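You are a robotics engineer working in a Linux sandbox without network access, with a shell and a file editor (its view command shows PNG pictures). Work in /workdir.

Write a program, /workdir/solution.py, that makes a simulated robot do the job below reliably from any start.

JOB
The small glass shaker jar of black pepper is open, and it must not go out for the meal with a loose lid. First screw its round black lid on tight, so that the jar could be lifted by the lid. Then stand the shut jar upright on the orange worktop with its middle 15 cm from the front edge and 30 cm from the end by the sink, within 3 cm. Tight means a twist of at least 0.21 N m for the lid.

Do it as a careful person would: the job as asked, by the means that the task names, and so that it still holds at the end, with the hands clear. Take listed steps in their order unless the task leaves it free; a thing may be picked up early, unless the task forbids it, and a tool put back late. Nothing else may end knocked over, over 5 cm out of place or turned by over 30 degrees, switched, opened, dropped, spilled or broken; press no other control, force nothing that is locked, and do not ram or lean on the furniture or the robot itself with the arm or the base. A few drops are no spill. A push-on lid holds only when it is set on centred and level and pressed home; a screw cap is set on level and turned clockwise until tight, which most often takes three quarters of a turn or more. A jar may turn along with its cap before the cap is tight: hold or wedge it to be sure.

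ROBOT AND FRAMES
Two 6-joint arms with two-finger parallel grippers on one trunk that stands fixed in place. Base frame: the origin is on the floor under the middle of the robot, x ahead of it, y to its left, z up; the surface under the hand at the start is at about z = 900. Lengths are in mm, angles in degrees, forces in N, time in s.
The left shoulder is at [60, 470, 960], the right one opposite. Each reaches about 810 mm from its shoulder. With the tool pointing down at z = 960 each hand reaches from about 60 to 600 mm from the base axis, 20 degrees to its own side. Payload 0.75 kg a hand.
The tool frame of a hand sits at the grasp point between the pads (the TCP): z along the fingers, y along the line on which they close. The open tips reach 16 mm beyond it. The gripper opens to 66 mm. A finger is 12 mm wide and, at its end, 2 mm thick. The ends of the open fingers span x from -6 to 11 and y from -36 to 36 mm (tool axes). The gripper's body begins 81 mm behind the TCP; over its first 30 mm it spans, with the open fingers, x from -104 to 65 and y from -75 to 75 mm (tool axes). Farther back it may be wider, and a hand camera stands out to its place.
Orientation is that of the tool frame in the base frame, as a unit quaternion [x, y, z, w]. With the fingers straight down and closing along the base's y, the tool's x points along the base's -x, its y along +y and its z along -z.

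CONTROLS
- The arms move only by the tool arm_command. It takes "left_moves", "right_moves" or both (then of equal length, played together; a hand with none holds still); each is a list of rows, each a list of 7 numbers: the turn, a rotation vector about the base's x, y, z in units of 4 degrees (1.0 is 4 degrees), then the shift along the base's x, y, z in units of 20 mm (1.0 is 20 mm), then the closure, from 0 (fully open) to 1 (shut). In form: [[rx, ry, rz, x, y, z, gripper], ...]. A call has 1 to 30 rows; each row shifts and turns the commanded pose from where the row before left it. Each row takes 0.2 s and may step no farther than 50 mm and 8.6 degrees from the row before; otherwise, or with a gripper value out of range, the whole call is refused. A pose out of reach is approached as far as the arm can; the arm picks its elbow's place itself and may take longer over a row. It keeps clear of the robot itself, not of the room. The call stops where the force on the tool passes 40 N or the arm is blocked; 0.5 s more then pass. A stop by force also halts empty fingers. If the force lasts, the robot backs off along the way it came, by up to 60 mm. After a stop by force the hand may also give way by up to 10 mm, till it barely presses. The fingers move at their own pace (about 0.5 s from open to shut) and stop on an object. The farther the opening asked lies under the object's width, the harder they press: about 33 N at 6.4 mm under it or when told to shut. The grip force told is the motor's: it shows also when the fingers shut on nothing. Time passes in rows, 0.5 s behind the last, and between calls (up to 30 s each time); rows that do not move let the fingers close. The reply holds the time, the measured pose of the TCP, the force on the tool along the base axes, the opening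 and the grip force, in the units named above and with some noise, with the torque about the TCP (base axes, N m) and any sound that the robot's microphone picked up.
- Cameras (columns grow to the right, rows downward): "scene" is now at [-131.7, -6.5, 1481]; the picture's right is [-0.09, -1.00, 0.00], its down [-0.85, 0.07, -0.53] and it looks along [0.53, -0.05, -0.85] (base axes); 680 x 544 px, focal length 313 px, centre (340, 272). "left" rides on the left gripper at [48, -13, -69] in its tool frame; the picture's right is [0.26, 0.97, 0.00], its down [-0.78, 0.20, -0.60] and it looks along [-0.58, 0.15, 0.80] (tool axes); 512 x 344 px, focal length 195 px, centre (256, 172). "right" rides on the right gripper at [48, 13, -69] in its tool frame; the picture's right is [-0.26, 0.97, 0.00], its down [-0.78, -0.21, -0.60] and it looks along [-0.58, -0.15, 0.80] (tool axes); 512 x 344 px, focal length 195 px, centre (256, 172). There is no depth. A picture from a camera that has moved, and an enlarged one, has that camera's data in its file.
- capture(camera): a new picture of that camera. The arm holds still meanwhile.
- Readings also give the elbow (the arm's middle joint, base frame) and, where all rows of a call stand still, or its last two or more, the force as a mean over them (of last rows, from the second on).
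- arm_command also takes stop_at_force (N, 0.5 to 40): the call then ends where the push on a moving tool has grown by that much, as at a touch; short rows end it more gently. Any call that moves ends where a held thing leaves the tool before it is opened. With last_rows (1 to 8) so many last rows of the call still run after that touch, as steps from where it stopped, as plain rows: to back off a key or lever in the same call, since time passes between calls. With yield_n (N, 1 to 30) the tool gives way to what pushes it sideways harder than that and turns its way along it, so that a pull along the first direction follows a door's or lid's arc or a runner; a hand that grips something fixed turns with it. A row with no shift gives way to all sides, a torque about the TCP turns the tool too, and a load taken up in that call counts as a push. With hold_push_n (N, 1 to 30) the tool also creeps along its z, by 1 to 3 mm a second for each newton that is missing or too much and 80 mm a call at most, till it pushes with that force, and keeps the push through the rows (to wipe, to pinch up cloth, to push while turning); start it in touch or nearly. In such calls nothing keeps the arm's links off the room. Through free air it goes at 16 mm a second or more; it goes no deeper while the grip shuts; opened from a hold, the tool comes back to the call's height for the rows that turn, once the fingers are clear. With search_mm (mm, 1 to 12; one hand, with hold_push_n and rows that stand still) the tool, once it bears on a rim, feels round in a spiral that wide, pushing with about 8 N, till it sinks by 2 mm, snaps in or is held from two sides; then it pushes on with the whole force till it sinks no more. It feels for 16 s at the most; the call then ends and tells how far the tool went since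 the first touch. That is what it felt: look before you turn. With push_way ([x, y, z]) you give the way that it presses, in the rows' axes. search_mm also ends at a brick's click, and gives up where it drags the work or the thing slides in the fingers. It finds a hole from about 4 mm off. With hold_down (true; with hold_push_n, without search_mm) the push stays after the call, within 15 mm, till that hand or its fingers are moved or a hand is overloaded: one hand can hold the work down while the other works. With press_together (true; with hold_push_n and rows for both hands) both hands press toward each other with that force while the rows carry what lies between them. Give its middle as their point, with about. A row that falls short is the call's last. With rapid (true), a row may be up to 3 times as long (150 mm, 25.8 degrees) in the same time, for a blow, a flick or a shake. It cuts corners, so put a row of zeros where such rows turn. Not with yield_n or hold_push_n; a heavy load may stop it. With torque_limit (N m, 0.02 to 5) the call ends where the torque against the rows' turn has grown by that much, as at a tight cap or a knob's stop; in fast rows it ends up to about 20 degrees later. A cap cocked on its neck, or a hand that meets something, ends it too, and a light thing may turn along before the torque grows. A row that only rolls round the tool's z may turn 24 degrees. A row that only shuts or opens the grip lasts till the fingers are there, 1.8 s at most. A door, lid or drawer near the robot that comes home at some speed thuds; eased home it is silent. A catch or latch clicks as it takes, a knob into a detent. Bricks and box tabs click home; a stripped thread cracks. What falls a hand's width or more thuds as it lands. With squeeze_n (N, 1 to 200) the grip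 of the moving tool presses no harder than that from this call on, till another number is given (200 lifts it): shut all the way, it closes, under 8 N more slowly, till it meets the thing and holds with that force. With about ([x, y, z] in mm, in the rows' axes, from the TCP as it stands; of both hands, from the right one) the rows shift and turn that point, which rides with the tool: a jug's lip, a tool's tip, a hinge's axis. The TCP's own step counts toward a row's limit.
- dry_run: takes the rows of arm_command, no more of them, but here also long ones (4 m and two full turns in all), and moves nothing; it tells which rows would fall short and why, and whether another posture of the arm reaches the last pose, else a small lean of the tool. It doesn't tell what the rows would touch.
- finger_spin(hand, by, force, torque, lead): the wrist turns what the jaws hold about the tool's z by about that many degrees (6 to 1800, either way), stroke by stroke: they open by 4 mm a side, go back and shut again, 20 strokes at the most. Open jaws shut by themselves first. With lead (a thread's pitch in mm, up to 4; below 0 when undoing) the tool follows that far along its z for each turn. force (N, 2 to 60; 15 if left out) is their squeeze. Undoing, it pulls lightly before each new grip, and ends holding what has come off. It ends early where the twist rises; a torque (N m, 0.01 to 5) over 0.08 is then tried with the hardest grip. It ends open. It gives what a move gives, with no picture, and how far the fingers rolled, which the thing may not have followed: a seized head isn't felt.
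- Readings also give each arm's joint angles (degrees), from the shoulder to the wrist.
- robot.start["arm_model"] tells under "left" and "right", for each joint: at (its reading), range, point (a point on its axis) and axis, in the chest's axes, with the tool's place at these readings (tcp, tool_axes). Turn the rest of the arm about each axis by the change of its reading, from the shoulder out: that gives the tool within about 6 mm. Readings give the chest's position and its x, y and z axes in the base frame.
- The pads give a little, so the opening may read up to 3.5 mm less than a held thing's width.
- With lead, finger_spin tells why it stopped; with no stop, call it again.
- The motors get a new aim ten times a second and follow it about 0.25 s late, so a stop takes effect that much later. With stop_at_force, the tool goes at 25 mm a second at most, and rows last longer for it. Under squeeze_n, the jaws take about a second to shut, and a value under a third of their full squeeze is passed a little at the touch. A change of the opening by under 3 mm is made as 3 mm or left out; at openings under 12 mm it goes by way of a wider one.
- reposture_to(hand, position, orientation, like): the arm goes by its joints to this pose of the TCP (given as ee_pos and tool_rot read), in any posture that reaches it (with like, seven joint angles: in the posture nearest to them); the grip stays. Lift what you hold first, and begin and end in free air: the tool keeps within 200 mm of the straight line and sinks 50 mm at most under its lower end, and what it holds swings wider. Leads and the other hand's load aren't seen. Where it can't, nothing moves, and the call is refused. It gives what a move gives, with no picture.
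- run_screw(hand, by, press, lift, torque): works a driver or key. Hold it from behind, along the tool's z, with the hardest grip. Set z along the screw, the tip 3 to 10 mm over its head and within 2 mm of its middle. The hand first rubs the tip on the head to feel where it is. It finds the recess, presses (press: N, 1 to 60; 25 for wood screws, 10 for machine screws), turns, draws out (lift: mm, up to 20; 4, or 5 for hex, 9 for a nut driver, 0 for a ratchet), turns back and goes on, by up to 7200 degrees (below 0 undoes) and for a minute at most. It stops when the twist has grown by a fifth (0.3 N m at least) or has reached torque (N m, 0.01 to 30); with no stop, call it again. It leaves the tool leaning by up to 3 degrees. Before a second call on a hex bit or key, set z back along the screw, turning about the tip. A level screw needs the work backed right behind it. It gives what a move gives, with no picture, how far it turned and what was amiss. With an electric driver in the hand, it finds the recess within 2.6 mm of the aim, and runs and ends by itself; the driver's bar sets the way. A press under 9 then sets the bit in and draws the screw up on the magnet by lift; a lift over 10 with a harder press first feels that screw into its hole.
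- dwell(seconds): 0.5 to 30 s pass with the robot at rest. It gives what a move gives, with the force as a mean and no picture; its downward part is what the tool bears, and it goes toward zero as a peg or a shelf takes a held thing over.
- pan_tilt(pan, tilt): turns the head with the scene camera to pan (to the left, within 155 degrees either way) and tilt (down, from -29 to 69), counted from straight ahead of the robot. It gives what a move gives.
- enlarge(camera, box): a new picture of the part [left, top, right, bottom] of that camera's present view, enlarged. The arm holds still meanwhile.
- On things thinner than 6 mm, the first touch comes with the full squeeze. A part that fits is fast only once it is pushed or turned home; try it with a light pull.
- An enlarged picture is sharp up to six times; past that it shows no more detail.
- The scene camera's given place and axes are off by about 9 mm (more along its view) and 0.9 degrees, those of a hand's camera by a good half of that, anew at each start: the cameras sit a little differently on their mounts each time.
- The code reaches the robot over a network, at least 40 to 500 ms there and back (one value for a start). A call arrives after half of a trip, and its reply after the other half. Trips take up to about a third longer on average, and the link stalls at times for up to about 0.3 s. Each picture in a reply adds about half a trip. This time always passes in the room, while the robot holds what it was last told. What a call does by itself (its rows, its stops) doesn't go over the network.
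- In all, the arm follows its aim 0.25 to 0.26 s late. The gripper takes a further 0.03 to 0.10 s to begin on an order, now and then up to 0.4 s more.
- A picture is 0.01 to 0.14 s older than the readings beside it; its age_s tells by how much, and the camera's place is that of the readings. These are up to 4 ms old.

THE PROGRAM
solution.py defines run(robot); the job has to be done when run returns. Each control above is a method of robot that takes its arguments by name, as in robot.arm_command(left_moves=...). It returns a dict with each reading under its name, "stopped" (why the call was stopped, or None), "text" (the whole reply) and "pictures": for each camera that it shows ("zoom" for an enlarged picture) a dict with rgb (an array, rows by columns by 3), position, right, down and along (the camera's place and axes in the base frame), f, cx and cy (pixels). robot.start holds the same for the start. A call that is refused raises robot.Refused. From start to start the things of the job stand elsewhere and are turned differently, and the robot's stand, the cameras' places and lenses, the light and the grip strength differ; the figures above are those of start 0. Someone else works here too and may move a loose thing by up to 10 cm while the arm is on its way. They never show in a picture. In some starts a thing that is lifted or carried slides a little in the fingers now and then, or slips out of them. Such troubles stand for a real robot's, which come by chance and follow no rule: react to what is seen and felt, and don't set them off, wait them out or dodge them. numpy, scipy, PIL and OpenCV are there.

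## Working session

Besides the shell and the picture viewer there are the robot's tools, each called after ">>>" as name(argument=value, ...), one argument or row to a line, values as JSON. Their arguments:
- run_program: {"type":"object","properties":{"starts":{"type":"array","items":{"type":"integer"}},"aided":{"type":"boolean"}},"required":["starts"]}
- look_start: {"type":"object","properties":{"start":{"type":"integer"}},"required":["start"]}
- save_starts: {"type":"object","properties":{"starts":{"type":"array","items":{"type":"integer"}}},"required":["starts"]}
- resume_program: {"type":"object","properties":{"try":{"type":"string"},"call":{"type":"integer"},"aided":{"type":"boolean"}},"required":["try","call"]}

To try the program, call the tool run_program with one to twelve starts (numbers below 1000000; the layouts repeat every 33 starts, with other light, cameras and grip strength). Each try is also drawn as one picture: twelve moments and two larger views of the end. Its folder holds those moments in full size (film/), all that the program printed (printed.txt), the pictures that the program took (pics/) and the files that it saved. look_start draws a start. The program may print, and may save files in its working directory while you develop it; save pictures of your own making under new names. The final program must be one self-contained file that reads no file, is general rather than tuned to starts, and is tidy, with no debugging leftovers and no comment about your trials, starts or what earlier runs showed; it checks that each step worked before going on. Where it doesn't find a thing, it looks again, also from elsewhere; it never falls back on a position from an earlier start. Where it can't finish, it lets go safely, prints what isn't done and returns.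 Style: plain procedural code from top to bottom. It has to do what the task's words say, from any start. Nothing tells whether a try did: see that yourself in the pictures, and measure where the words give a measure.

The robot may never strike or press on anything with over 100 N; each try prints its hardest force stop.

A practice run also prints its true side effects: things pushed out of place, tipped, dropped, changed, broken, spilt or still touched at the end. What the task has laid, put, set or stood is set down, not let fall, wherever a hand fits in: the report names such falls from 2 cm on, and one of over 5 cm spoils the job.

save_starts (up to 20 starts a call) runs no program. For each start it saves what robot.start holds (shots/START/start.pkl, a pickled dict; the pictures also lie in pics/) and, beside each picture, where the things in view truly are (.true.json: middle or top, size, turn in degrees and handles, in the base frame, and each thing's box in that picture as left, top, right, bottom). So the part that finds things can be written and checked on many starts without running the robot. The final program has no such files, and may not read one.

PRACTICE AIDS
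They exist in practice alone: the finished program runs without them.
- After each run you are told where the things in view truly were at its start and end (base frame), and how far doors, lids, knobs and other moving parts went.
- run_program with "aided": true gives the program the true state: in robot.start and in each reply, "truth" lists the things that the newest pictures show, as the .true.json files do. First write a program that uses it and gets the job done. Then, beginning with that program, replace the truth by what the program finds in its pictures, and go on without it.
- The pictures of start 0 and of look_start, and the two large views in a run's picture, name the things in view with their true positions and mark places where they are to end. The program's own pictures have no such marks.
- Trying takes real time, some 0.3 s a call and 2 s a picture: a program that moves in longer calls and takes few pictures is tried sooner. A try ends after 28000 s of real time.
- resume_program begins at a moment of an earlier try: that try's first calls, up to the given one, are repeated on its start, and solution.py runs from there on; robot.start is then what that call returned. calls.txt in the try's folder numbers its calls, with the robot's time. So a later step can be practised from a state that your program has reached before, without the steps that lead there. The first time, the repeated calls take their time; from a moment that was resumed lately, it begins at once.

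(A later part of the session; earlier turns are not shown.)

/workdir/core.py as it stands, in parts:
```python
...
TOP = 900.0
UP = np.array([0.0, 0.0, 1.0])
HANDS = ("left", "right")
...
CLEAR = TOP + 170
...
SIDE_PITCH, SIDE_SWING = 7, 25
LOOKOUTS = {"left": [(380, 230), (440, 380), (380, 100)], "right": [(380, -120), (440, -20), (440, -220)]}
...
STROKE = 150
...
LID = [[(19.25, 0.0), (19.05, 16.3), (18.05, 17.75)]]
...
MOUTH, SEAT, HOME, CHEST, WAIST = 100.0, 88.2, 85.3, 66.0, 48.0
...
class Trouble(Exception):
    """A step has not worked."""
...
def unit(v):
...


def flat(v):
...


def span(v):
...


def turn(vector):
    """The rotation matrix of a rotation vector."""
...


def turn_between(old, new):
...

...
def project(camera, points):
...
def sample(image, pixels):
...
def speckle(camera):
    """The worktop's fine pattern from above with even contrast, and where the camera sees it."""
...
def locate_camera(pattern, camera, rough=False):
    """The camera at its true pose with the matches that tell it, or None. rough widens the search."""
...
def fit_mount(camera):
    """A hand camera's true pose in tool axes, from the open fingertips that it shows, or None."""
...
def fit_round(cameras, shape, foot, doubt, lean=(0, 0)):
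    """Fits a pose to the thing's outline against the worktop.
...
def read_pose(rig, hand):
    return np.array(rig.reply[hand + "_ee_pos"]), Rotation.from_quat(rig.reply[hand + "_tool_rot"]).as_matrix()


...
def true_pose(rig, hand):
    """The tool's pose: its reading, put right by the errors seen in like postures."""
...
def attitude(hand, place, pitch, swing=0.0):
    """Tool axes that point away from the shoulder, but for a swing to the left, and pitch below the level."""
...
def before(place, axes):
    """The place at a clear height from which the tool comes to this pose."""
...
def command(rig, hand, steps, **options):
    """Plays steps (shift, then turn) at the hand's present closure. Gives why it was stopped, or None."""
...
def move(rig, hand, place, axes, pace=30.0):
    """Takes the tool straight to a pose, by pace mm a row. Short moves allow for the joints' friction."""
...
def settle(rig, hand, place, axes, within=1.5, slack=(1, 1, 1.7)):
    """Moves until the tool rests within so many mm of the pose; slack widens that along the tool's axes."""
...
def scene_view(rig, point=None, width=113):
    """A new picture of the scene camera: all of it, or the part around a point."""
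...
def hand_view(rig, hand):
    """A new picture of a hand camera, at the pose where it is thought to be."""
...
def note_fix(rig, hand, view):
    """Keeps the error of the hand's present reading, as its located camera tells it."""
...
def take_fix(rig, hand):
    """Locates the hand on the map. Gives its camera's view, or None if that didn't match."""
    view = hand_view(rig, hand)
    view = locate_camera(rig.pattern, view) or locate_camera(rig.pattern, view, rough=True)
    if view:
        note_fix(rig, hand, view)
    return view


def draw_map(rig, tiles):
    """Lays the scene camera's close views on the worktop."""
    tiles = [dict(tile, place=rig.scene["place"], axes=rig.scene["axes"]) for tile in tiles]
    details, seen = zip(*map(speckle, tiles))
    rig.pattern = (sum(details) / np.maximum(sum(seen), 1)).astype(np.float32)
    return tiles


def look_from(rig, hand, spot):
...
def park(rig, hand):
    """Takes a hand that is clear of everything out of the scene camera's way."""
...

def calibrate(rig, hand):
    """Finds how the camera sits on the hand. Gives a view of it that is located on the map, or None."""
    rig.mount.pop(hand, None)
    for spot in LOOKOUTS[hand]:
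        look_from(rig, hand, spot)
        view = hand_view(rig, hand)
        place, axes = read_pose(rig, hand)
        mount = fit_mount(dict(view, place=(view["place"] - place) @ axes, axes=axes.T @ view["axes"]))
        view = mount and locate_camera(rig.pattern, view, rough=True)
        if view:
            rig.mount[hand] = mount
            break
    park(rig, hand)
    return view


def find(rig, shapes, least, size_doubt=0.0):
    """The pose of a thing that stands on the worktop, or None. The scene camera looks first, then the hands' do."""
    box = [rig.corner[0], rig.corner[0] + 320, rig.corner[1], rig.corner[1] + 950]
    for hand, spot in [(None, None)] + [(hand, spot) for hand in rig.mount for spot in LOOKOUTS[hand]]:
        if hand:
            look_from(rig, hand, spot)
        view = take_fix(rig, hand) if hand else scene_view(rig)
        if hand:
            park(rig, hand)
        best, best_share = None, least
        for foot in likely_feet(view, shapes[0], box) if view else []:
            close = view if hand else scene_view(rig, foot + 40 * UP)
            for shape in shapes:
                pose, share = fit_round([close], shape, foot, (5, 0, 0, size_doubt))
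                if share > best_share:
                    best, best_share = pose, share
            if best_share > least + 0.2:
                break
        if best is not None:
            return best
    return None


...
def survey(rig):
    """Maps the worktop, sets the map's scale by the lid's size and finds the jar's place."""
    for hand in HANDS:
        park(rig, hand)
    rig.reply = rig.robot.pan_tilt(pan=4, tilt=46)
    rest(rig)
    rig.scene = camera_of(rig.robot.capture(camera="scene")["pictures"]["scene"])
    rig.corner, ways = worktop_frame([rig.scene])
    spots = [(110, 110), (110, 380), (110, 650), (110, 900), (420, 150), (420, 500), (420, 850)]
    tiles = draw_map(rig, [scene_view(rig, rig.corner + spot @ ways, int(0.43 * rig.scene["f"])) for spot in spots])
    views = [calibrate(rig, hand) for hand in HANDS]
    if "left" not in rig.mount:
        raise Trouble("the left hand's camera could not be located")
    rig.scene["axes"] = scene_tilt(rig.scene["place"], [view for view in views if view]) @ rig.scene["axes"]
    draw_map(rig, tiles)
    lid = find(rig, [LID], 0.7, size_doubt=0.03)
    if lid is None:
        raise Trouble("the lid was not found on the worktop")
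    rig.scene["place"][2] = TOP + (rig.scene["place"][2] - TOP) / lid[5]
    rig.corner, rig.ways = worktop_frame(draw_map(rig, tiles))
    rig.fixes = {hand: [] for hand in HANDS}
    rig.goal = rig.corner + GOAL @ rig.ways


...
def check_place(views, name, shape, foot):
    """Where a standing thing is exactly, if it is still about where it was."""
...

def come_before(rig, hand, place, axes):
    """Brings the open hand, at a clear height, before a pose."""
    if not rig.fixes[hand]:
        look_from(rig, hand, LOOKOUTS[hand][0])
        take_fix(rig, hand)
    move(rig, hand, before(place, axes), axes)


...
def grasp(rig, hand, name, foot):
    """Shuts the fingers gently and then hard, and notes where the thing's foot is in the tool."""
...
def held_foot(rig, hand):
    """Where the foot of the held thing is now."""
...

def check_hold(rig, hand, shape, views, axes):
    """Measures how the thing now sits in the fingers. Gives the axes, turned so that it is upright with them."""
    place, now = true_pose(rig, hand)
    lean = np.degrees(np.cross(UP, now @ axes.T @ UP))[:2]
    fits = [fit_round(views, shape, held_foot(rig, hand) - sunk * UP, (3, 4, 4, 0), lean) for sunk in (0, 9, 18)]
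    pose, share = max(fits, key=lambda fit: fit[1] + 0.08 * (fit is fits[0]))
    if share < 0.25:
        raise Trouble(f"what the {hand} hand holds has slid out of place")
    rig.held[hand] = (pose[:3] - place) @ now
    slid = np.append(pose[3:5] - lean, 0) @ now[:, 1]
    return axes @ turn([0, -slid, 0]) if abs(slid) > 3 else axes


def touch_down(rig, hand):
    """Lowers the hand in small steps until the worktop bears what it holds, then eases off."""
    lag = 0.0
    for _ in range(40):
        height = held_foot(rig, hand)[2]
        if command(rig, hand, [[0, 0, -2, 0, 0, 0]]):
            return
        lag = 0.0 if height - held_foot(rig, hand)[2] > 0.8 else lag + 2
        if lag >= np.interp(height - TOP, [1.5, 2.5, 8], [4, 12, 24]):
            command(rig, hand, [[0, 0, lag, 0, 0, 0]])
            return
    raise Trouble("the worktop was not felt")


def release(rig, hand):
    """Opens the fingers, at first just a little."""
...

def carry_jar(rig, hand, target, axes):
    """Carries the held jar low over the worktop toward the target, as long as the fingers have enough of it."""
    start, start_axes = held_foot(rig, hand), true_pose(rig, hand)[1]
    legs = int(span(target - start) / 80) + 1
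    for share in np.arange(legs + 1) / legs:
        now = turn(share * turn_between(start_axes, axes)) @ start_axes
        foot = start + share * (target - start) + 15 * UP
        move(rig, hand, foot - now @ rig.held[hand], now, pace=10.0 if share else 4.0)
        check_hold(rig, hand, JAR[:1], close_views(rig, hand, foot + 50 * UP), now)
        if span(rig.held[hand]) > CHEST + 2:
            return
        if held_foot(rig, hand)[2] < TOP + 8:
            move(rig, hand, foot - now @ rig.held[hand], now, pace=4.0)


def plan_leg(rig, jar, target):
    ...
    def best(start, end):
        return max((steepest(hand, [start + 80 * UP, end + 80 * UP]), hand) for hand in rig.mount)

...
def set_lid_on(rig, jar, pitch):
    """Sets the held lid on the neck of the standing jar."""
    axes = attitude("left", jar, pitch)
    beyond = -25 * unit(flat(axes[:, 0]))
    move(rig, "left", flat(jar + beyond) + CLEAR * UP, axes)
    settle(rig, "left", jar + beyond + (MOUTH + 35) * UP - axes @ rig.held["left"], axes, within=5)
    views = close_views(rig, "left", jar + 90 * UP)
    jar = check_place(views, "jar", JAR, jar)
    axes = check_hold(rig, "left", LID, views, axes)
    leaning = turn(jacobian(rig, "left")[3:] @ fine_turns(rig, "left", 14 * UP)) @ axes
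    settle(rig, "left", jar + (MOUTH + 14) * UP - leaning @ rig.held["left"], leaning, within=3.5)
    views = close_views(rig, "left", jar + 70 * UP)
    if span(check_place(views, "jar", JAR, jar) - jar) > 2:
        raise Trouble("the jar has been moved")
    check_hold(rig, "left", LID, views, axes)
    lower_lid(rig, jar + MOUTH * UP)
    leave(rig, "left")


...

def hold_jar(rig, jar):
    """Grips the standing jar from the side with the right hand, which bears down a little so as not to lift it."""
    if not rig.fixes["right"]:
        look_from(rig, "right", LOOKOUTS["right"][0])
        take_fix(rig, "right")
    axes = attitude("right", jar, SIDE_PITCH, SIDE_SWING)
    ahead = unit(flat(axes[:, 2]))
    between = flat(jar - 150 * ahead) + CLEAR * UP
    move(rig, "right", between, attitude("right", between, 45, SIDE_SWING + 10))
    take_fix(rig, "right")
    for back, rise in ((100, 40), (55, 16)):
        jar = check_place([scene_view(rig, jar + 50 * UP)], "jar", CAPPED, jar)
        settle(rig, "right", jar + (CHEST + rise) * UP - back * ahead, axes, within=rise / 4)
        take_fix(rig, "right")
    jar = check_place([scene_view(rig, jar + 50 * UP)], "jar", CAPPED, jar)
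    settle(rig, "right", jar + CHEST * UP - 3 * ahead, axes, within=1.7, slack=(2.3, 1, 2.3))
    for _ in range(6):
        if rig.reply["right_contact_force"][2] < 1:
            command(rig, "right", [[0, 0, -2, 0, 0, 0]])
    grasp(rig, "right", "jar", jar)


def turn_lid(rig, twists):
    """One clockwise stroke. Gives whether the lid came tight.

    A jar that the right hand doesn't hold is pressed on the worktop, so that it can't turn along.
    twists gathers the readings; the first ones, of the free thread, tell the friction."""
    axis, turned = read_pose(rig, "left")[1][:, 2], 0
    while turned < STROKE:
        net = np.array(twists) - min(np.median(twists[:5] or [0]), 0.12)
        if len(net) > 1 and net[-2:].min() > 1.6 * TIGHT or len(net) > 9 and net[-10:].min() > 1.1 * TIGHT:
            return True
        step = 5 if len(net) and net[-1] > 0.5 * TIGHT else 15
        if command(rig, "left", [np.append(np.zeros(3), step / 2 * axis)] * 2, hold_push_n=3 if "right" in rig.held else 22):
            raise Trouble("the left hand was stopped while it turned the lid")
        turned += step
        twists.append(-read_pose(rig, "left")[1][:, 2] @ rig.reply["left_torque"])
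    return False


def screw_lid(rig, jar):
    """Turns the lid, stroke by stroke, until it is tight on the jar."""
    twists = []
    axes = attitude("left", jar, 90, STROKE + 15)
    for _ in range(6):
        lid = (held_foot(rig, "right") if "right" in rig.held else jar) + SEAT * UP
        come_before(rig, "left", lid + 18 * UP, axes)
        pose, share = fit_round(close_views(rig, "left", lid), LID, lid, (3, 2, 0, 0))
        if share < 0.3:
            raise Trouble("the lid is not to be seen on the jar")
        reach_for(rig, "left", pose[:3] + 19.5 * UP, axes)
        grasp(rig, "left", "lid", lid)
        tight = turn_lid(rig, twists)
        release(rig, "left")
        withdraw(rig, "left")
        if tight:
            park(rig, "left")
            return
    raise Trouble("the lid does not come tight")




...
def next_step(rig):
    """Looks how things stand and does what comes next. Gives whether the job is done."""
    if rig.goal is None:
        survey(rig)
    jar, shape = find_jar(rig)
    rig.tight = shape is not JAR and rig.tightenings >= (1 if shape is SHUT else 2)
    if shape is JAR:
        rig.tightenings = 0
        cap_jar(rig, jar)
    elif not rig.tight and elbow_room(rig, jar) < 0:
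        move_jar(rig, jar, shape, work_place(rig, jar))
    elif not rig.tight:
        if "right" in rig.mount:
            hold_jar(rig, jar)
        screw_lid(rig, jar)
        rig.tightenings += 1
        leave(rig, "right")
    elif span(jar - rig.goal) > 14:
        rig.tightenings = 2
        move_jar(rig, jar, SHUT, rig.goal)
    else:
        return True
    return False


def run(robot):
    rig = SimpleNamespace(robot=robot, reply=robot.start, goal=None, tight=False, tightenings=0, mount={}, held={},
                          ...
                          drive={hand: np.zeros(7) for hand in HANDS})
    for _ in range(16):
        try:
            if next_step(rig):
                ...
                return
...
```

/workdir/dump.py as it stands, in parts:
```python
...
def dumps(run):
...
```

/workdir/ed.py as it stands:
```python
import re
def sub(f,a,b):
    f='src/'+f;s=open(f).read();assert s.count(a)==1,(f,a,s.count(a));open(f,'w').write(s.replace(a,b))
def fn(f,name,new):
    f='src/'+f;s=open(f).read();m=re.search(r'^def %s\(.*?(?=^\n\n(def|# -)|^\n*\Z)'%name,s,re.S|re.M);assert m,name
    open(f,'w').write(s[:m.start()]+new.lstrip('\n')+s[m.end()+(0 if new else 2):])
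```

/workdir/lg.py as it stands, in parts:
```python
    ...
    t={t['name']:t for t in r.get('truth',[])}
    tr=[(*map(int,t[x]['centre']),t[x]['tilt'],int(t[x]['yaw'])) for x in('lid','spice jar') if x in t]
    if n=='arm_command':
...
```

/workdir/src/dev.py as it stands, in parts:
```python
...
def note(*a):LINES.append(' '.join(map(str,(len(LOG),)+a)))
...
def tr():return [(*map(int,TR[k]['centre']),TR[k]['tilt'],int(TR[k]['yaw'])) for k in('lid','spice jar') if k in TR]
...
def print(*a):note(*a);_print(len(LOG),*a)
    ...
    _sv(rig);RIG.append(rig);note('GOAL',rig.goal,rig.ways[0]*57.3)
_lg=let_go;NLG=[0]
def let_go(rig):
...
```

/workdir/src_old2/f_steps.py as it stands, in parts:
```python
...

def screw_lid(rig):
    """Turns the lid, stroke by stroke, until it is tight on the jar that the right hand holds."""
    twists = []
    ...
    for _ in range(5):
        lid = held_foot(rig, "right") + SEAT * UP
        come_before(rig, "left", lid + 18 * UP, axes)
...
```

View /workdir/v/a.png

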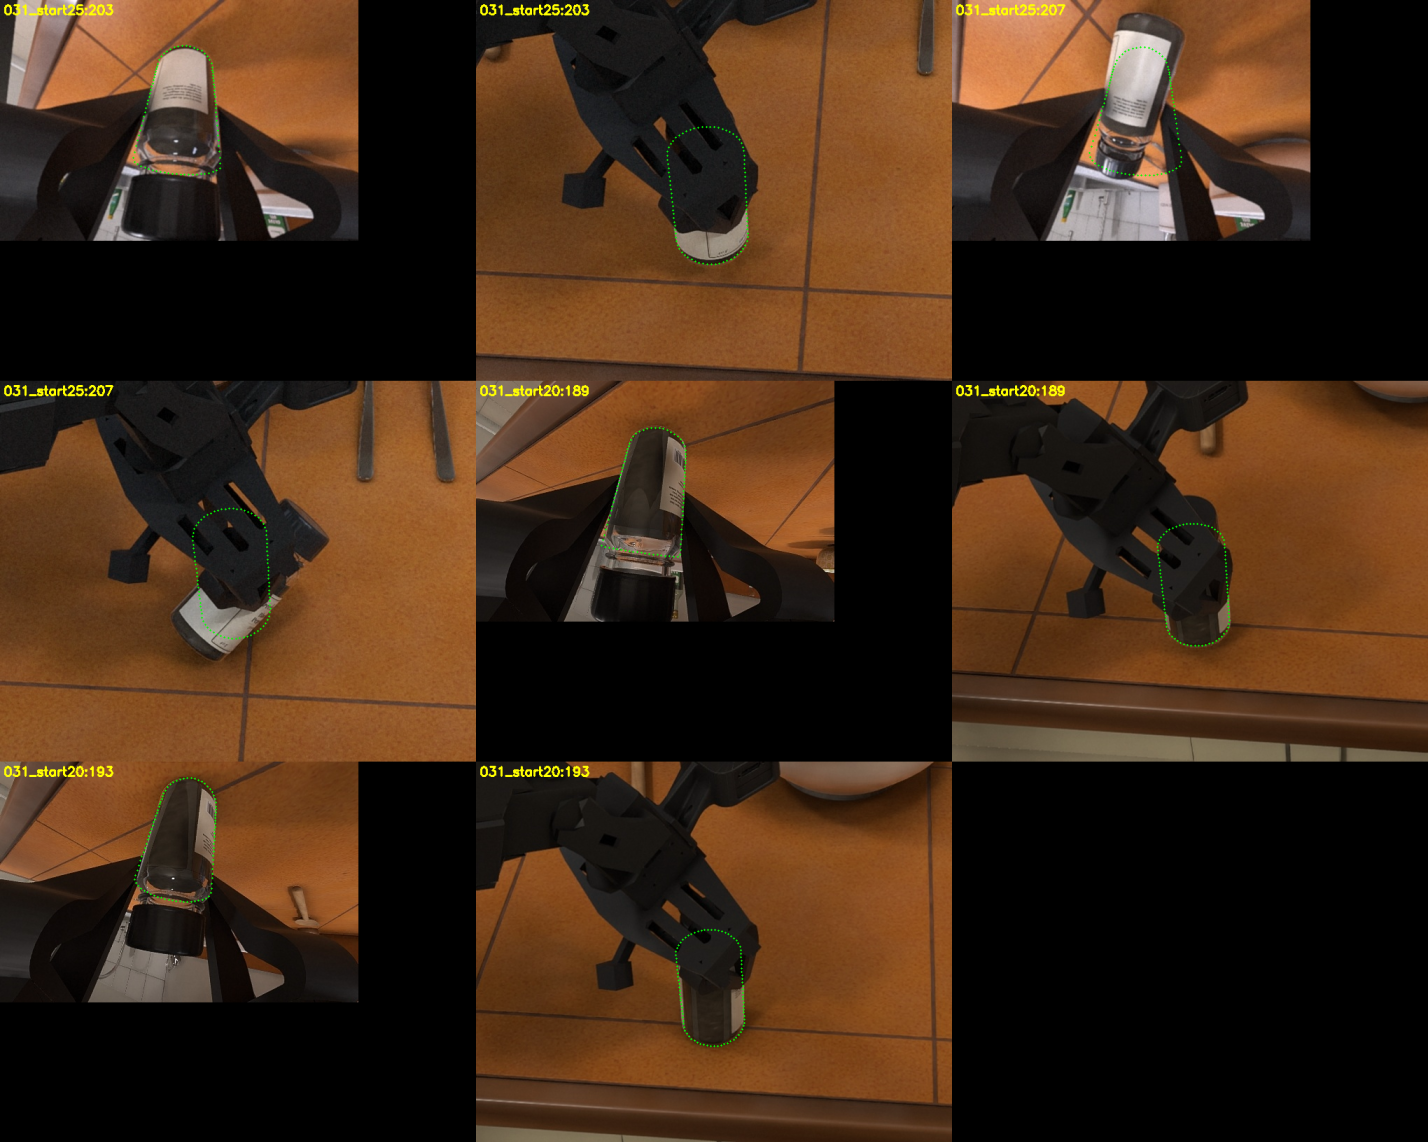

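```bash
cd /workdir && cat > t20.py <<'E'
from dump import *
import glob
def pix(view,foot):
    toward=unit(flat(view['place']-foot))
    return project(view,np.array([foot+z*UP+18*turn(a*UP)@toward for z in range(-10,101,2) for a in range(-45,46,15)]))
def looks(view,p):
    return sample(cv2.GaussianBlur(np.sqrt(view['rgb'][...,0].astype(np.float32)),(0,0),1.5),p)
R=[]
for d in sorted(glob.glob('runs/027_*')+glob.glob('runs/031_*')):
    L,D=dumps(d[5:]);last=None;seen=set()
    for k,cams,args,res in D:
        if args[2]!=(3,4,4,0) or len(args[0][0])!=3 or args[0][0][-1][1]<50 or k in seen or len(cams)<2:continue
        seen.add(k);r=L[k-3][2]
        T={}
        for n,_,q in L[:k]:T.update({t['name']:t for t in q.get('truth',[])})
        h=min(HANDS,key=lambda h:span(np.array(r[h+'_ee_pos'])-args[1]))
        rel=(np.array(T['spice jar']['centre'])-r[h+'_ee_pos'])@Rot.from_quat(r[h+'_tool_rot']).as_matrix()
        if last and k-last[0]<7:
            p=pix(last[1],last[2]);a,b=looks(last[1],p),looks(cams[0],p)
            R.append((round(np.corrcoef(a,b)[0,1],3),round(span(rel-last[3]),1),d[5:],k))
        last=(k,cams[0],args[1],rel)
R.sort();print(len(R));print(*R[:16],sep='\n');print([r for r in R[16:] if r[1]>4]);print(np.percentile([r[0] for r in R],[25,50,75]))
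E
python3 t20.py; grep turn_lid runs/031_start13/notes.txt | cut -c1-520 | sed -n '1p;2p;$p'; python3 lg.py 031_start13 108 122 | cut -c1-230
```

```text
80
(np.float64(-0.416), 20.6, '031_start20', 193)
(np.float64(0.369), 21.0, '031_start25', 207)
(np.float64(0.642), 6.8, '031_start27', 241)
(np.float64(0.776), 5.9, '031_start31', 229)
(np.float64(0.807), 17.5, '027_start11', 96)
(np.float64(0.847), 2.0, '027_start12', 252)
(np.float64(0.935), 0.8, '027_start12', 247)
(np.float64(0.94), 6.0, '027_start12', 256)
(np.float64(0.956), 2.0, '031_start27', 109)
(np.float64(0.958), 10.1, '027_start12', 260)
(np.float64(0.959), 1.0, '027_start1', 262)
(np.float64(0.961), 1.0, '027_start1', 266)
(np.float64(0.966), 4.0, '027_start12', 264)
(np.float64(0.971), 0.4, '027_start30', 186)
(np.float64(0.971), 1.2, '027_start1', 274)
(np.float64(0.971), 1.7, '027_start4', 187)
[]
[0.98 0.99 0.99]
108    turn_lid  [0.10 0.06 0.11 0.08 0.09 0.09 0.08 0.08 0.09 0.09] -> False 
135    turn_lid  [0.10 0.06 0.11 0.08 0.09 0.09 0.08 0.08 0.09 0.09 0.07 0.07 0.07 0.07 0.06 0.10 0.08 0.13 0.21 0.17 0.22] -> False 
455    turn_lid  [0.05 0.13 0.15 0.21 0.24 0.25 0.23 0.25 0.21 0.26 0.10 0.19 0.22 0.26 0.07 0.11 0.14 0.16 0.19 0.22 0.18 0.22 0.22 0.22 0.25 0.09 0.11 0.13 0.13 0.18 0.19 0.21 0.23 0.23 0.21 0.20 0.23 0.05 0.15 0.17 0.18 0.16 0.24 0.22 0.23 0.24 0.20 0.25 0.27 0.20 0.27 0.07 0.10 0.13 0.19 0.19 0.24 0.18 0.19 0.25 0.21 0.25 0.26 0.25 0.24 0.05 0.09 0.12 0.13 0.16 0.18 0.23 0.21 0.24 0.22 0.26 0.26 0.23 0.20] -> False 
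108 l 2 [0. 0. 0.] [  0.3   0.2 -15. ] {'hold_p': 22} [408.4, 138.6, 1007.7] [43.8 22.9 68.2 -0.6 86.3  9.5] [-8.  7. 28.] 0.08 38.2 (408, 138, 996, 0, 140) (408, 138, 950, 0, 105) 
109 l 3 [0. 0. 0.] [0. 0. 0.] {'squeez': 200} [408.4, 139.6, 973.5] [43.8 26.6 68.9 -0.7 86.2  9. ] [ 2. -2.  6.] 0.02 47.2 (408, 138, 996, 0, 140) (408, 138, 950, 0, 105) 
110 l 3 [0. 0. 0.] [0. 0. 0.] {'squeez': 200} [408.4, 139.7, 972.2] [43.8 26.6 69.1 -0.7 86.1  9. ] [ 3. -3.  6.] 0.01 66.0 (408, 138, 996, 0, 140) (408, 138, 950, 0, 105) 
111 l 7 [ 1.9 -2.2 74.2] [-1.1 -1.   0. ]  [409.9, 138.1, 1043.7] [43.8 26.7 55.3 -0.7 98.8  8.9] [-16.  16. -10.] 0.0 66.0 (408, 138, 996, 0, 140) (408, 138, 950, 0, 105) 
112 l 2 [ 1.7 -0.8 27.3] [1.8 1.5 0.2]  [412.7, 136.5, 1070.6] [ 43.8  31.6  41.8  -1.  109.5   8.8] [-18.  19. -13.] -0.04 66.0 (408, 138, 996, 0, 140) (408, 138, 950, 0, 105) 
113 l 22 [-7.5  2.5  0.7] [  0.8  -5.1 150.4]  [409.6, 136.6, 1056.8] [ 44.1  30.2  46.9  -1.1 106.3 159.4] [ 20. -19.  10.] -0.02 66.0 (408, 138, 996, 0, 140) (408, 138, 950, 0, 105) 
115 capture left (408, 138, 996, 0, 140) (408, 138, 950, 0, 105)
116 enlarge scene (408, 138, 996, 0, 140) (408, 138, 950, 0, 105)
117 l 3 [ -0.    1.6 -30.6] [-2.7 -1.7 -0.5]  [406.5, 138.1, 1027.1] [ 44.   25.5  60.3  -0.6  94.9 159.1] [ 18. -18.   6.] 0.01 66.0 (408, 138, 996, 0, 140) (408, 138, 950, 0, 105) 
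118 l 1 [ 5.  -0.3 -9.6] [ 1.  -0.1  0.9]  [410.1, 139.1, 1025.7] [ 43.8  25.4  60.8  -1.   93.8 159.5] [ 8. -8.  6.] -0.05 66.0 (408, 138, 996, 0, 140) (408, 138, 950, 0, 105) 
119 l 2 [ -4.6  -4.1 -16.7] [-0.4  0.3 -0.7]  [407.9, 136.6, 1006.7] [ 44.1  25.4  64.4  -0.8  90.3 159.9] [ 13. -11.   6.] 0.02 66.0 (408, 138, 996, 0, 140) (408, 138, 950, 0, 105) 
120 l 1 [2.8 5.2 2.1] [ 0.3  0.1 -0.3]  [407.5, 139.3, 1006.4] [ 43.9  25.4  64.5  -0.8  90.8 159.1] [-6.  6. -8.] 0.04 66.0 (408, 138, 996, 0, 140) (408, 138, 950, 0, 105) 
121 l 1 [ 4.3 -3.5  3.8] [-0.8 -1.4  0.5]  [411.2, 137.3, 1011.1] [ 43.8  25.4  63.6  -0.9  90.5 159.2] [-6.  7. -7.] -0.04 66.0 (408, 138, 996, 0, 140) (408, 138, 950, 0, 105) 
122 l 1 [-6.2  0.8 -8.5] [ 1.   1.1 -0.1]  [409.7, 138.5, 1006.1] [ 44.   25.3  64.6  -1.2  90.2 159.4] [ 11. -10.   6.] -0.05 66.0 (408, 138, 996, 0, 140) (408, 138, 950, 0, 105) 
```

```bash
cd /workdir && python3 - <<'E'
from ed import *
# undo the one-handed fallback
sub('f_steps.py','hold_push_n=3 if "right" in rig.held else 22','hold_push_n=3')
sub('f_steps.py','''One clockwise stroke. Gives whether the lid came tight.

    A jar that the right hand doesn't hold is pressed on the worktop, so that it can't turn along.
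    twists''','''One clockwise stroke, pressing lightly. Gives whether the lid came tight.

    twists''')
sub('f_steps.py','''def screw_lid(rig, jar):
    """Turns the lid, stroke by stroke, until it is tight on the jar."""''','''def screw_lid(rig):
    """Turns the lid, stroke by stroke, until it is tight on the jar that the right hand holds."""''')
sub('f_steps.py','attitude("left", jar, 90, STROKE + 15)','attitude("left", held_foot(rig, "right"), 90, STROKE + 15)')
sub('f_steps.py','''        lid = (held_foot(rig, "right") if "right" in rig.held else jar) + SEAT * UP''','''        lid = held_foot(rig, "right") + SEAT * UP''')
sub('g_run.py','''        if "right" in rig.mount:
            hold_jar(rig, jar)
        screw_lid(rig, jar)
''','''        hold_jar(rig, jar)
        screw_lid(rig)
''')
fn('f_steps.py','calibrate','''
def calibrate(rig, hand):
    """Finds how the camera sits on the hand. Gives a view of it that is located on the map, or None."""
    rig.mount.pop(hand, None)
    for spot in LOOKOUTS[hand]:
        look_from(rig, hand, spot)
        view = hand_view(rig, hand)
        place, axes = read_pose(rig, hand)
        told = dict(view, place=(view["place"] - place) @ axes, axes=axes.T @ view["axes"])
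        fitted = fit_mount(told)
        view = fitted and locate_camera(rig.pattern, view, rough=True)
        if view:
            break
    rig.mount[hand] = fitted or told
    park(rig, hand)
    return view
''')
sub('f_steps.py','for hand in rig.mount for spot','for hand in rig.mapped for spot')
sub('f_steps.py','for hand in rig.mount)','for hand in rig.mapped)')
sub('f_steps.py','''    if "left" not in rig.mount:''','''    rig.mapped = [hand for hand, view in zip(HANDS, views) if view]
    if "left" not in rig.mapped:''')
sub('e_arm.py','''def draw_map(''','''def fix_by_lid(rig, hand, lid):
    """Locates the hand by the dark lid alone, for a camera that doesn't show the worktop's speckle."""
    view = hand_view(rig, hand)
    view["rgb"] = view["rgb"] * [1, 0, 0]
    pose, share = max((fit_round([view], LID, lid, (doubt, doubt, 3, 0)) for doubt in (6, 13, 20)), key=lambda fit: fit[1])
    if share < 0.3:
        raise Trouble(f"the {hand} hand's camera doesn't show the lid")
    note_fix(rig, hand, dict(view, place=view["place"] + lid - pose[:3]))


def draw_map(''')
fn('f_steps.py','hold_jar','''
def hold_jar(rig, jar, shape):
    """Grips the standing jar from the side with the right hand, which bears down a little so as not to lift it."""
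    axes = attitude("right", jar, SIDE_PITCH, SIDE_SWING)
    ahead = unit(flat(axes[:, 2]))
    between = flat(jar - 150 * ahead) + CLEAR * UP
    first_fix(rig, "right")
    move(rig, "right", between, attitude("right", between, 45, SIDE_SWING + 10))
    take_fix(rig, "right")
    for back, rise in ((100, 40), (55, 16)):
        jar = check_place([scene_view(rig, jar + 50 * UP)], "jar", shape, jar)
        settle(rig, "right", jar + (CHEST + rise) * UP - back * ahead, axes, within=rise / 4)
        if "right" in rig.mapped:
            take_fix(rig, "right")
        else:
            fix_by_lid(rig, "right", jar + SEAT * UP)
    jar = check_place([scene_view(rig, jar + 50 * UP)], "jar", shape, jar)
    settle(rig, "right", jar + CHEST * UP - 3 * ahead, axes, within=1.7, slack=(2.3, 1, 2.3))
    for _ in range(6):
        if rig.reply["right_contact_force"][2] < 1:
            command(rig, "right", [[0, 0, -2, 0, 0, 0]])
    grasp(rig, "right", "jar", jar)
''')
sub('g_run.py','hold_jar(rig, jar)','hold_jar(rig, jar, shape)')
sub('e_arm.py','''    view = hand_view(rig, hand)
    view = locate''','''    if hand not in rig.mapped:
        return None
    view = hand_view(rig, hand)
    view = locate''')
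fn('f_steps.py','come_before','''
def first_fix(rig, hand):
    """Locates a hand that has not been located yet."""
    if hand in rig.mapped and not rig.fixes[hand]:
        look_from(rig, hand, LOOKOUTS[hand][0])
        take_fix(rig, hand)


def come_before(rig, hand, place, axes):
    """Brings the open hand, at a clear height, before a pose."""
    first_fix(rig, hand)
    move(rig, hand, before(place, axes), axes)
''')
fn('f_steps.py','carry_jar','''
def jar_shades(rig, hand):
    """The shades along the held jar in the hand camera's picture; they stay alike while it sits still in the fingers."""
    view, foot = hand_view(rig, hand), held_foot(rig, hand)
    facing = unit(flat(view["place"] - foot))
    points = [foot + z * UP + 18 * turn(angle * UP) @ facing for z in range(-10, 101, 2) for angle in range(-45, 46, 15)]
    return cv2.GaussianBlur(np.sqrt(view["rgb"][..., 0].astype(np.float32)), (0, 0), 1.5), project(view, np.array(points))


def carry_jar(rig, hand, target, axes):
    """Carries the held jar low over the worktop in short steps, up to the target or until it slides in the fingers."""
    start, start_axes = held_foot(rig, hand), true_pose(rig, hand)[1]
    view = hand_view(rig, hand)
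    facing = unit(flat(view["place"] - start))
    side = [start + z * UP + 18 * turn(angle * UP) @ facing for z in range(-10, 101, 2) for angle in range(-45, 46, 15)]
    pixels = project(view, np.array(side))
    steps = int(span(target - start) / 13) + 1
    for share in np.arange(steps + 1) / steps:
        now = turn(share * turn_between(start_axes, axes)) @ start_axes
        place = start + share * (target - start) + 16 * UP - now @ rig.held[hand]
        for _ in range(3):
            move(rig, hand, place, now, pace=7.0)
            if held_foot(rig, hand)[2] > TOP + 8:
                break
        last, view = view, hand_view(rig, hand)
        if np.corrcoef(shades(last, pixels), shades(view, pixels))[0, 1] < 0.93:
            return
''')
fn('f_steps.py','jar_shades','''
def shades(view, pixels):
    return sample(cv2.GaussianBlur(np.sqrt(view["rgb"][..., 0].astype(np.float32)), (0, 0), 1.5), pixels)
''')
fn('f_steps.py','touch_down','''
def touch_down(rig, hand):
    """Lowers the hand in small steps until the worktop bears what it holds, then eases off."""
    lag = 0.0
    for _ in range(40):
        height = held_foot(rig, hand)[2]
        if command(rig, hand, [[0, 0, -2, 0, 0, 0]]):
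            return
        lag = 0.0 if height - held_foot(rig, hand)[2] > 0.8 else lag + 2
        force = rig.reply[hand + "_contact_force"][2]
        if force > 15 or lag >= np.interp(height - TOP, [1.5, 2.5, 8], [4, 12, 24]):
            command(rig, hand, [[0, 0, 8 if force > 15 else min(lag, 8), 0, 0, 0]])
            return
    raise Trouble("the worktop was not felt")
''')
sub('f_steps.py','''def check_hold(rig, hand, shape, views, axes):
    """Measures how the thing now sits in the fingers. Gives the axes, turned so that it is upright with them."""
    place, now = true_pose(rig, hand)''','''def check_hold(rig, views, axes):
    """Measures how the lid now sits in the left hand. Gives the axes, turned so that it is level with them."""
    place, now = true_pose(rig, "left")''')
sub('f_steps.py','fit_round(views, shape, held_foot(rig, hand) - sunk * UP, (3, 4, 4, 0), lean) for sunk in (0, 9, 18)]','fit_round(views, LID, held_foot(rig, "left") - sunk * UP, (3, 4, 4, 0), lean) for sunk in (0, 9)]')
sub('f_steps.py','''f"what the {hand} hand holds has slid out of place")
    rig.held[hand] =''','''"the lid has slid out of place in the fingers")
    rig.held["left"] =''')
s=open('src/f_steps.py').read().replace('check_hold(rig, "left", LID, views, axes)','check_hold(rig, views, axes)');open('src/f_steps.py','w').write(s)
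sub('dev.py',"_lg=let_go",'''_sh=shades;SH=[]
def shades(v,p):
    SH.append(_sh(v,p))
    if len(SH)%2==0:note('ncc %.3f'%np.corrcoef(*SH[-2:])[0,1],tr())
    return SH[-1]
_lg=let_go''')
sub('g_run.py','range(16)','range(24)')
E
sh mk.sh; python3 -m pyflakes core.py 2>/dev/null; python3 -c "import solution"
```

```text
(no output)
```

>>> run_program(
  starts=[13,25,20,32,7,8,10,18,24],
  aided=true,
)

```text
start 13: the program ran to its end; ended at 246 s after 199 calls; force stops 0; side effects: none; picture: runs/032_start13/film.png
truly, at the start (base frame, mm): spice jar middle [404.0, 139.0, 950.0], turned 118.0 degrees; right end of the worktop top [710.0, 30.0, 900.0], turned -90.0 degrees; lid middle [380.0, 19.0, 909.0], turned -90.0 degrees; top right unit drawer middle [543.0, -50.0, 780.0], slid to 0.0 (shut 0.0, open 475.0); mixing bowl middle [710.0, 120.0, 950.0], turned -90.0 degrees
truly, at the end (base frame, mm): spice jar middle [420.0, 138.0, 950.0], turned 120.0 degrees; right end of the worktop top [710.0, 30.0, 900.0], turned -90.0 degrees; lid middle [420.0, 138.0, 997.0], turned -67.0 degrees; olive bowl middle [640.0, 560.0, 920.0], turned -90.0 degrees; steel cup middle [659.0, 491.0, 916.0], turned -90.0 degrees; anchovy dish middle [629.0, 665.0, 911.0], turned -90.0 degrees; anchovy fillet middle [629.0, 659.0, 912.0], turned -93.0 degrees
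truly, parts that move: top right unit drawer slides from 0 (shut) to 475 (open) mm: 0 at the start, 0 to 0 on the way, 0 at the end; second right unit drawer slides from 0 (shut) to 475 (open) mm: 0 at the start, 0 to 0 on the way, 0 at the end
[ WARN:0@103.916] global loadsave.cpp:1617 imencodeWithMetadata Unsupported depth image for selected encoder is fallbacked to CV_8U.
109 Letting go and looking again: the right hand has missed the jar
138 Letting go and looking again: the right hand has missed the jar
164 Letting go and looking again: the right hand has missed the jar
192 Letting go and looking again: the right hand has missed the jar
199 ^^^^^^^^^^^^^^^^
  File "solution.py", line 696, in grasp
    raise Trouble(f"the {hand} hand has missed the {name}")
<run_path>.Trouble: the right hand has missed the jar

During handling of the above exception, another exception occurred:

Traceback (most recent call last):
  File "solution.py", line 1110, in run
    try: main(Spy(robot))
         ~~~~^^^^^^^^^^^^
  File "solution.py", line 1045, in run
    let_go(rig)
    ~~~~~~^^^^^
  File "solution.py", line 1107, in let_go
    if NLG[0]>=4:raise RuntimeError('dev cap')
                 ^^^^^^^^^^^^^^^^^^^^^^^^^^^^^
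RuntimeError: dev cap

start 25: the program ran to its end; ended at 343 s after 251 calls; force stops 0; side effects: none; picture: runs/032_start25/film.png
truly, at the start (base frame, mm): spice jar middle [325.0, 143.0, 950.0], turned -32.0 degrees; right end of the worktop top [660.0, 30.0, 900.0], turned -90.0 degrees; lid middle [292.0, 50.0, 909.0], turned -90.0 degrees; top right unit drawer middle [493.0, -50.0, 780.0], slid to 0.0 (shut 0.0, open 475.0); fork middle [620.0, -35.0, 911.0], turned -2.0 degrees; mixing bowl middle [660.0, 120.0, 950.0], turned -90.0 degrees; spoon middle [620.0, -85.0, 909.0], turned 3.0 degrees
truly, at the end (base frame, mm): spice jar middle [398.0, -2.0, 950.0], turned -38.0 degrees; right end of the worktop top [660.0, 30.0, 900.0], turned -90.0 degrees; olive middle [589.0, 579.0, 926.0], turned -11.0 degrees; olive bowl middle [590.0, 560.0, 920.0], turned -90.0 degrees; steel cup middle [609.0, 491.0, 916.0], turned -90.0 degrees; anchovy dish middle [579.0, 665.0, 911.0], turned -90.0 degrees; anchovy fillet middle [579.0, 659.0, 912.0], turned -93.0 degrees; mint bowl middle [663.0, 537.0, 920.0], turned -90.0 degrees; mayonnaise bowl middle [644.0, 615.0, 923.0], turned -90.0 degrees; garlic dish middle [650.0, 660.0, 956.0], turned -90.0 degrees; gherkin bowl middle [585.0, 743.0, 920.0], turned -90.0 degrees
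truly, parts that move: top right unit drawer slides from 0 (shut) to 475 (open) mm: 0 at the start, 0 to 0 on the way, 0 at the end; second right unit drawer slides from 0 (shut) to 475 (open) mm: 0 at the start, 0 to 0 on the way, 0 at the end
251 Done: the lid is tight and the jar stands at its place.

start 20: the program ran to its end; ended at 424 s after 398 calls; force stops 0; side effects: none; picture: runs/032_start20/film.png
truly, at the start (base frame, mm): spice jar middle [416.0, 153.0, 950.0], turned 90.0 degrees; right end of the worktop top [760.0, -70.0, 900.0], turned -90.0 degrees; lid middle [430.0, 24.0, 909.0], turned -90.0 degrees
truly, at the end (base frame, mm): spice jar middle [500.0, -101.0, 950.0], turned 79.0 degrees; right end of the worktop top [760.0, -70.0, 900.0], turned -90.0 degrees; lid middle [500.0, -101.0, 994.0], turned -18.0 degrees
truly, parts that move: top right unit drawer slides from 0 (shut) to 475 (open) mm: 0 at the start, 0 to 0 on the way, 0 at the end; second right unit drawer slides from 0 (shut) to 475 (open) mm: 0 at the start, 0 to 0 on the way, 0 at the end
398 Done: the lid is tight and the jar stands at its place.

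start 32: the program ran to its end; ended at 461 s after 367 calls; force stops 0; side effects: none; picture: runs/032_start32/film.png
truly, at the start (base frame, mm): spice jar middle [291.0, 286.0, 950.0], turned -147.0 degrees; right end of the worktop top [660.0, -20.0, 900.0], turned -90.0 degrees; lid middle [330.0, 142.0, 909.0], turned -90.0 degrees; olive middle [593.0, 487.0, 931.0], turned 0.0 degrees; olive middle [579.0, 509.0, 927.0], turned -82.0 degrees; olive bowl middle [590.0, 510.0, 920.0], turned -90.0 degrees; steel cup middle [609.0, 441.0, 916.0], turned -90.0 degrees; olive middle [589.0, 529.0, 926.0], turned -11.0 degrees; olive middle [598.0, 512.0, 921.0], turned -96.0 degrees; olive middle [611.0, 508.0, 926.0], turned -92.0 degrees; anchovy fillet middle [565.0, 610.0, 912.0], turned -91.0 degrees; anchovy fillet middle [584.0, 606.0, 914.0], turned -90.0 degrees; anchovy dish middle [579.0, 615.0, 911.0], turned -90.0 degrees; anchovy fillet middle [579.0, 609.0, 912.0], turned -93.0 degrees; anchovy fillet middle [574.0, 626.0, 914.0], turned -90.0 degrees; anchovy fillet middle [583.0, 619.0, 913.0], turned -88.0 degrees
truly, at the end (base frame, mm): spice jar middle [403.0, -49.0, 950.0], turned -173.0 degrees; right end of the worktop top [660.0, -20.0, 900.0], turned -90.0 degrees; olive middle [589.0, 529.0, 926.0], turned -11.0 degrees; olive bowl middle [590.0, 510.0, 920.0], turned -90.0 degrees; olive middle [611.0, 508.0, 926.0], turned -92.0 degrees; steel cup middle [609.0, 441.0, 916.0], turned -90.0 degrees; anchovy dish middle [579.0, 615.0, 911.0], turned -90.0 degrees; anchovy fillet middle [579.0, 609.0, 912.0], turned -93.0 degrees; mayonnaise bowl middle [644.0, 565.0, 923.0], turned -90.0 degrees; garlic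 dish middle [650.0, 610.0, 956.0], turned -90.0 degrees; mint bowl middle [663.0, 487.0, 920.0], turned -90.0 degrees; gherkin bowl middle [585.0, 693.0, 920.0], turned -90.0 degrees; chilli sauce dish middle [642.0, 694.0, 957.0], turned -90.0 degrees
truly, parts that move: top right unit drawer slides from 0 (shut) to 475 (open) mm: 0 at the start, 0 to 0 on the way, 0 at the end; second right unit drawer slides from 0 (shut) to 475 (open) mm: 0 at the start, 0 to 0 on the way, 0 at the end; right middle cupboard door turns from 0 (shut) to 108 (open) degrees: 0 at the start, 0 to 0 on the way, 0 at the end
367 Done: the lid is tight and the jar stands at its place.

start 7: the program ran to its end; ended at 404 s after 312 calls; force stops 0; side effects: none; picture: runs/032_start7/film.png
truly, at the start (base frame, mm): spice jar middle [361.0, 245.0, 950.0], turned 165.0 degrees; right end of the worktop top [710.0, 30.0, 900.0], turned -90.0 degrees; lid middle [380.0, 170.0, 909.0], turned -90.0 degrees
truly, at the end (base frame, mm): spice jar middle [451.0, -3.0, 950.0], turned 151.0 degrees; right end of the worktop top [710.0, 30.0, 900.0], turned -90.0 degrees; olive bowl middle [640.0, 560.0, 920.0], turned -90.0 degrees; steel cup middle [659.0, 491.0, 916.0], turned -90.0 degrees
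truly, parts that move: top right unit drawer slides from 0 (shut) to 475 (open) mm: 0 at the start, 0 to 0 on the way, 0 at the end; second right unit drawer slides from 0 (shut) to 475 (open) mm: 0 at the start, 0 to 0 on the way, 0 at the end
312 Done: the lid is tight and the jar stands at its place.

start 8: the program ran to its end; ended at 231 s after 230 calls; force stops 0; side effects: none; picture: runs/032_start8/film.png
truly, at the start (base frame, mm): spice jar middle [373.0, 87.0, 950.0], turned 151.0 degrees; right end of the worktop top [660.0, 30.0, 900.0], turned -90.0 degrees; lid middle [330.0, 15.0, 909.0], turned -90.0 degrees; top right unit drawer middle [493.0, -50.0, 780.0], slid to 0.0 (shut 0.0, open 475.0); mixing bowl middle [660.0, 120.0, 950.0], turned -90.0 degrees; fork middle [620.0, -35.0, 911.0], turned -2.0 degrees; spoon middle [620.0, -85.0, 909.0], turned 3.0 degrees
truly, at the end (base frame, mm): spice jar middle [401.0, -4.0, 950.0], turned 147.0 degrees; right end of the worktop top [660.0, 30.0, 900.0], turned -90.0 degrees; olive bowl middle [590.0, 560.0, 920.0], turned -90.0 degrees; steel cup middle [609.0, 491.0, 916.0], turned -90.0 degrees; anchovy dish middle [579.0, 665.0, 911.0], turned -90.0 degrees; anchovy fillet middle [579.0, 659.0, 912.0], turned -93.0 degrees; mint bowl middle [663.0, 537.0, 920.0], turned -90.0 degrees; mayonnaise bowl middle [644.0, 615.0, 923.0], turned -90.0 degrees; garlic dish middle [650.0, 659.0, 956.0], turned -90.0 degrees; gherkin bowl middle [585.0, 743.0, 920.0], turned -90.0 degrees; onion bowl middle [651.0, 703.0, 923.0], turned -90.0 degrees; chilli sauce dish middle [642.0, 744.0, 957.0], turned -90.0 degrees
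truly, parts that move: top right unit drawer slides from 0 (shut) to 475 (open) mm: 0 at the start, 0 to 0 on the way, 0 at the end; second right unit drawer slides from 0 (shut) to 475 (open) mm: 0 at the start, 0 to 0 on the way, 0 at the end
230 Done: the lid is tight and the jar stands at its place.

start 10: the program ran to its end; ended at 365 s after 312 calls; force stops 0; side effects: none; picture: runs/032_start10/film.png
truly, at the start (base frame, mm): spice jar middle [327.0, 288.0, 950.0], turned 139.0 degrees; right end of the worktop top [660.0, 30.0, 900.0], turned -90.0 degrees; lid middle [330.0, 158.0, 909.0], turned -90.0 degrees; olive middle [593.0, 537.0, 931.0], turned 0.0 degrees; olive middle [579.0, 559.0, 927.0], turned -82.0 degrees; steel cup middle [609.0, 491.0, 916.0], turned -90.0 degrees; olive bowl middle [590.0, 560.0, 920.0], turned -90.0 degrees; olive middle [589.0, 579.0, 926.0], turned -11.0 degrees; olive middle [598.0, 562.0, 921.0], turned -96.0 degrees; olive middle [611.0, 558.0, 926.0], turned -92.0 degrees; mint bowl middle [663.0, 537.0, 920.0], turned -90.0 degrees; anchovy dish middle [579.0, 665.0, 911.0], turned -90.0 degrees; wooden spoon middle [665.0, 305.0, 908.0], turned 10.0 degrees; mayonnaise bowl middle [644.0, 615.0, 923.0], turned -90.0 degrees; garlic dish middle [650.0, 660.0, 956.0], turned -90.0 degrees
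truly, at the end (base frame, mm): spice jar middle [403.0, -1.0, 950.0], turned 113.0 degrees; right end of the worktop top [660.0, 30.0, 900.0], turned -90.0 degrees; olive middle [589.0, 579.0, 926.0], turned -11.0 degrees; olive bowl middle [590.0, 560.0, 920.0], turned -90.0 degrees; steel cup middle [609.0, 491.0, 916.0], turned -90.0 degrees; olive middle [611.0, 558.0, 926.0], turned -92.0 degrees; anchovy dish middle [579.0, 665.0, 911.0], turned -90.0 degrees; anchovy fillet middle [579.0, 659.0, 912.0], turned -93.0 degrees; mint bowl middle [663.0, 537.0, 920.0], turned -90.0 degrees; mayonnaise bowl middle [644.0, 615.0, 923.0], turned -90.0 degrees; garlic dish middle [650.0, 660.0, 956.0], turned -90.0 degrees
truly, parts that move: top right unit drawer slides from 0 (shut) to 475 (open) mm: 0 at the start, 0 to 0 on the way, 0 at the end; second right unit drawer slides from 0 (shut) to 475 (open) mm: 0 at the start, 0 to 0 on the way, 0 at the end
312 Done: the lid is tight and the jar stands at its place.

start 18: the program ran to its end; ended at 297 s after 315 calls; force stops 0; side effects: none; picture: runs/032_start18/film.png
truly, at the start (base frame, mm): spice jar middle [390.0, 286.0, 950.0], turned -132.0 degrees; right end of the worktop top [660.0, 30.0, 900.0], turned -90.0 degrees; lid middle [330.0, 107.0, 909.0], turned -90.0 degrees; steel cup middle [609.0, 491.0, 916.0], turned -90.0 degrees; olive middle [579.0, 559.0, 927.0], turned -82.0 degrees; olive bowl middle [590.0, 560.0, 920.0], turned -90.0 degrees; olive middle [589.0, 579.0, 926.0], turned -11.0 degrees; olive middle [598.0, 562.0, 921.0], turned -96.0 degrees; olive middle [611.0, 558.0, 926.0], turned -92.0 degrees
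truly, at the end (base frame, mm): spice jar middle [398.0, -2.0, 950.0], turned -159.0 degrees; right end of the worktop top [660.0, 30.0, 900.0], turned -90.0 degrees; olive middle [589.0, 579.0, 926.0], turned -11.0 degrees; olive bowl middle [590.0, 560.0, 920.0], turned -90.0 degrees; steel cup middle [609.0, 491.0, 916.0], turned -90.0 degrees; olive middle [611.0, 558.0, 926.0], turned -92.0 degrees; anchovy dish middle [579.0, 665.0, 911.0], turned -90.0 degrees; anchovy fillet middle [579.0, 659.0, 912.0], turned -93.0 degrees; mint bowl middle [663.0, 537.0, 920.0], turned -90.0 degrees; mayonnaise bowl middle [644.0, 615.0, 923.0], turned -90.0 degrees; garlic dish middle [650.0, 660.0, 956.0], turned -90.0 degrees; gherkin bowl middle [585.0, 743.0, 920.0], turned -90.0 degrees; onion bowl middle [651.0, 703.0, 923.0], turned -90.0 degrees; chilli sauce dish middle [642.0, 744.0, 957.0], turned -90.0 degrees
truly, parts that move: top right unit drawer slides from 0 (shut) to 475 (open) mm: 0 at the start, 0 to 0 on the way, 0 at the end; second right unit drawer slides from 0 (shut) to 475 (open) mm: 0 at the start, 0 to 0 on the way, 0 at the end
315 Done: the lid is tight and the jar stands at its place.

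start 24: the program ran to its end; ended at 384 s after 398 calls; force stops 0; side effects: none; picture: runs/032_start24/film.png
truly, at the start (base frame, mm): spice jar middle [502.0, 113.0, 950.0], turned 97.0 degrees; right end of the worktop top [760.0, -70.0, 900.0], turned -90.0 degrees; lid middle [430.0, 38.0, 909.0], turned -90.0 degrees
truly, at the end (base frame, mm): spice jar middle [501.0, -99.0, 950.0], turned 79.0 degrees; right end of the worktop top [760.0, -70.0, 900.0], turned -90.0 degrees; olive bowl middle [690.0, 460.0, 920.0], turned -90.0 degrees; anchovy dish middle [679.0, 565.0, 911.0], turned -90.0 degrees; anchovy fillet middle [679.0, 559.0, 912.0], turned -93.0 degrees; lid middle [501.0, -99.0, 995.0], turned -37.0 degrees
truly, parts that move: top right unit drawer slides from 0 (shut) to 475 (open) mm: 0 at the start, 0 to 0 on the way, 0 at the end; second right unit drawer slides from 0 (shut) to 475 (open) mm: 0 at the start, 0 to 0 on the way, 0 at the end
398 Done: the lid is tight and the jar stands at its place.
```

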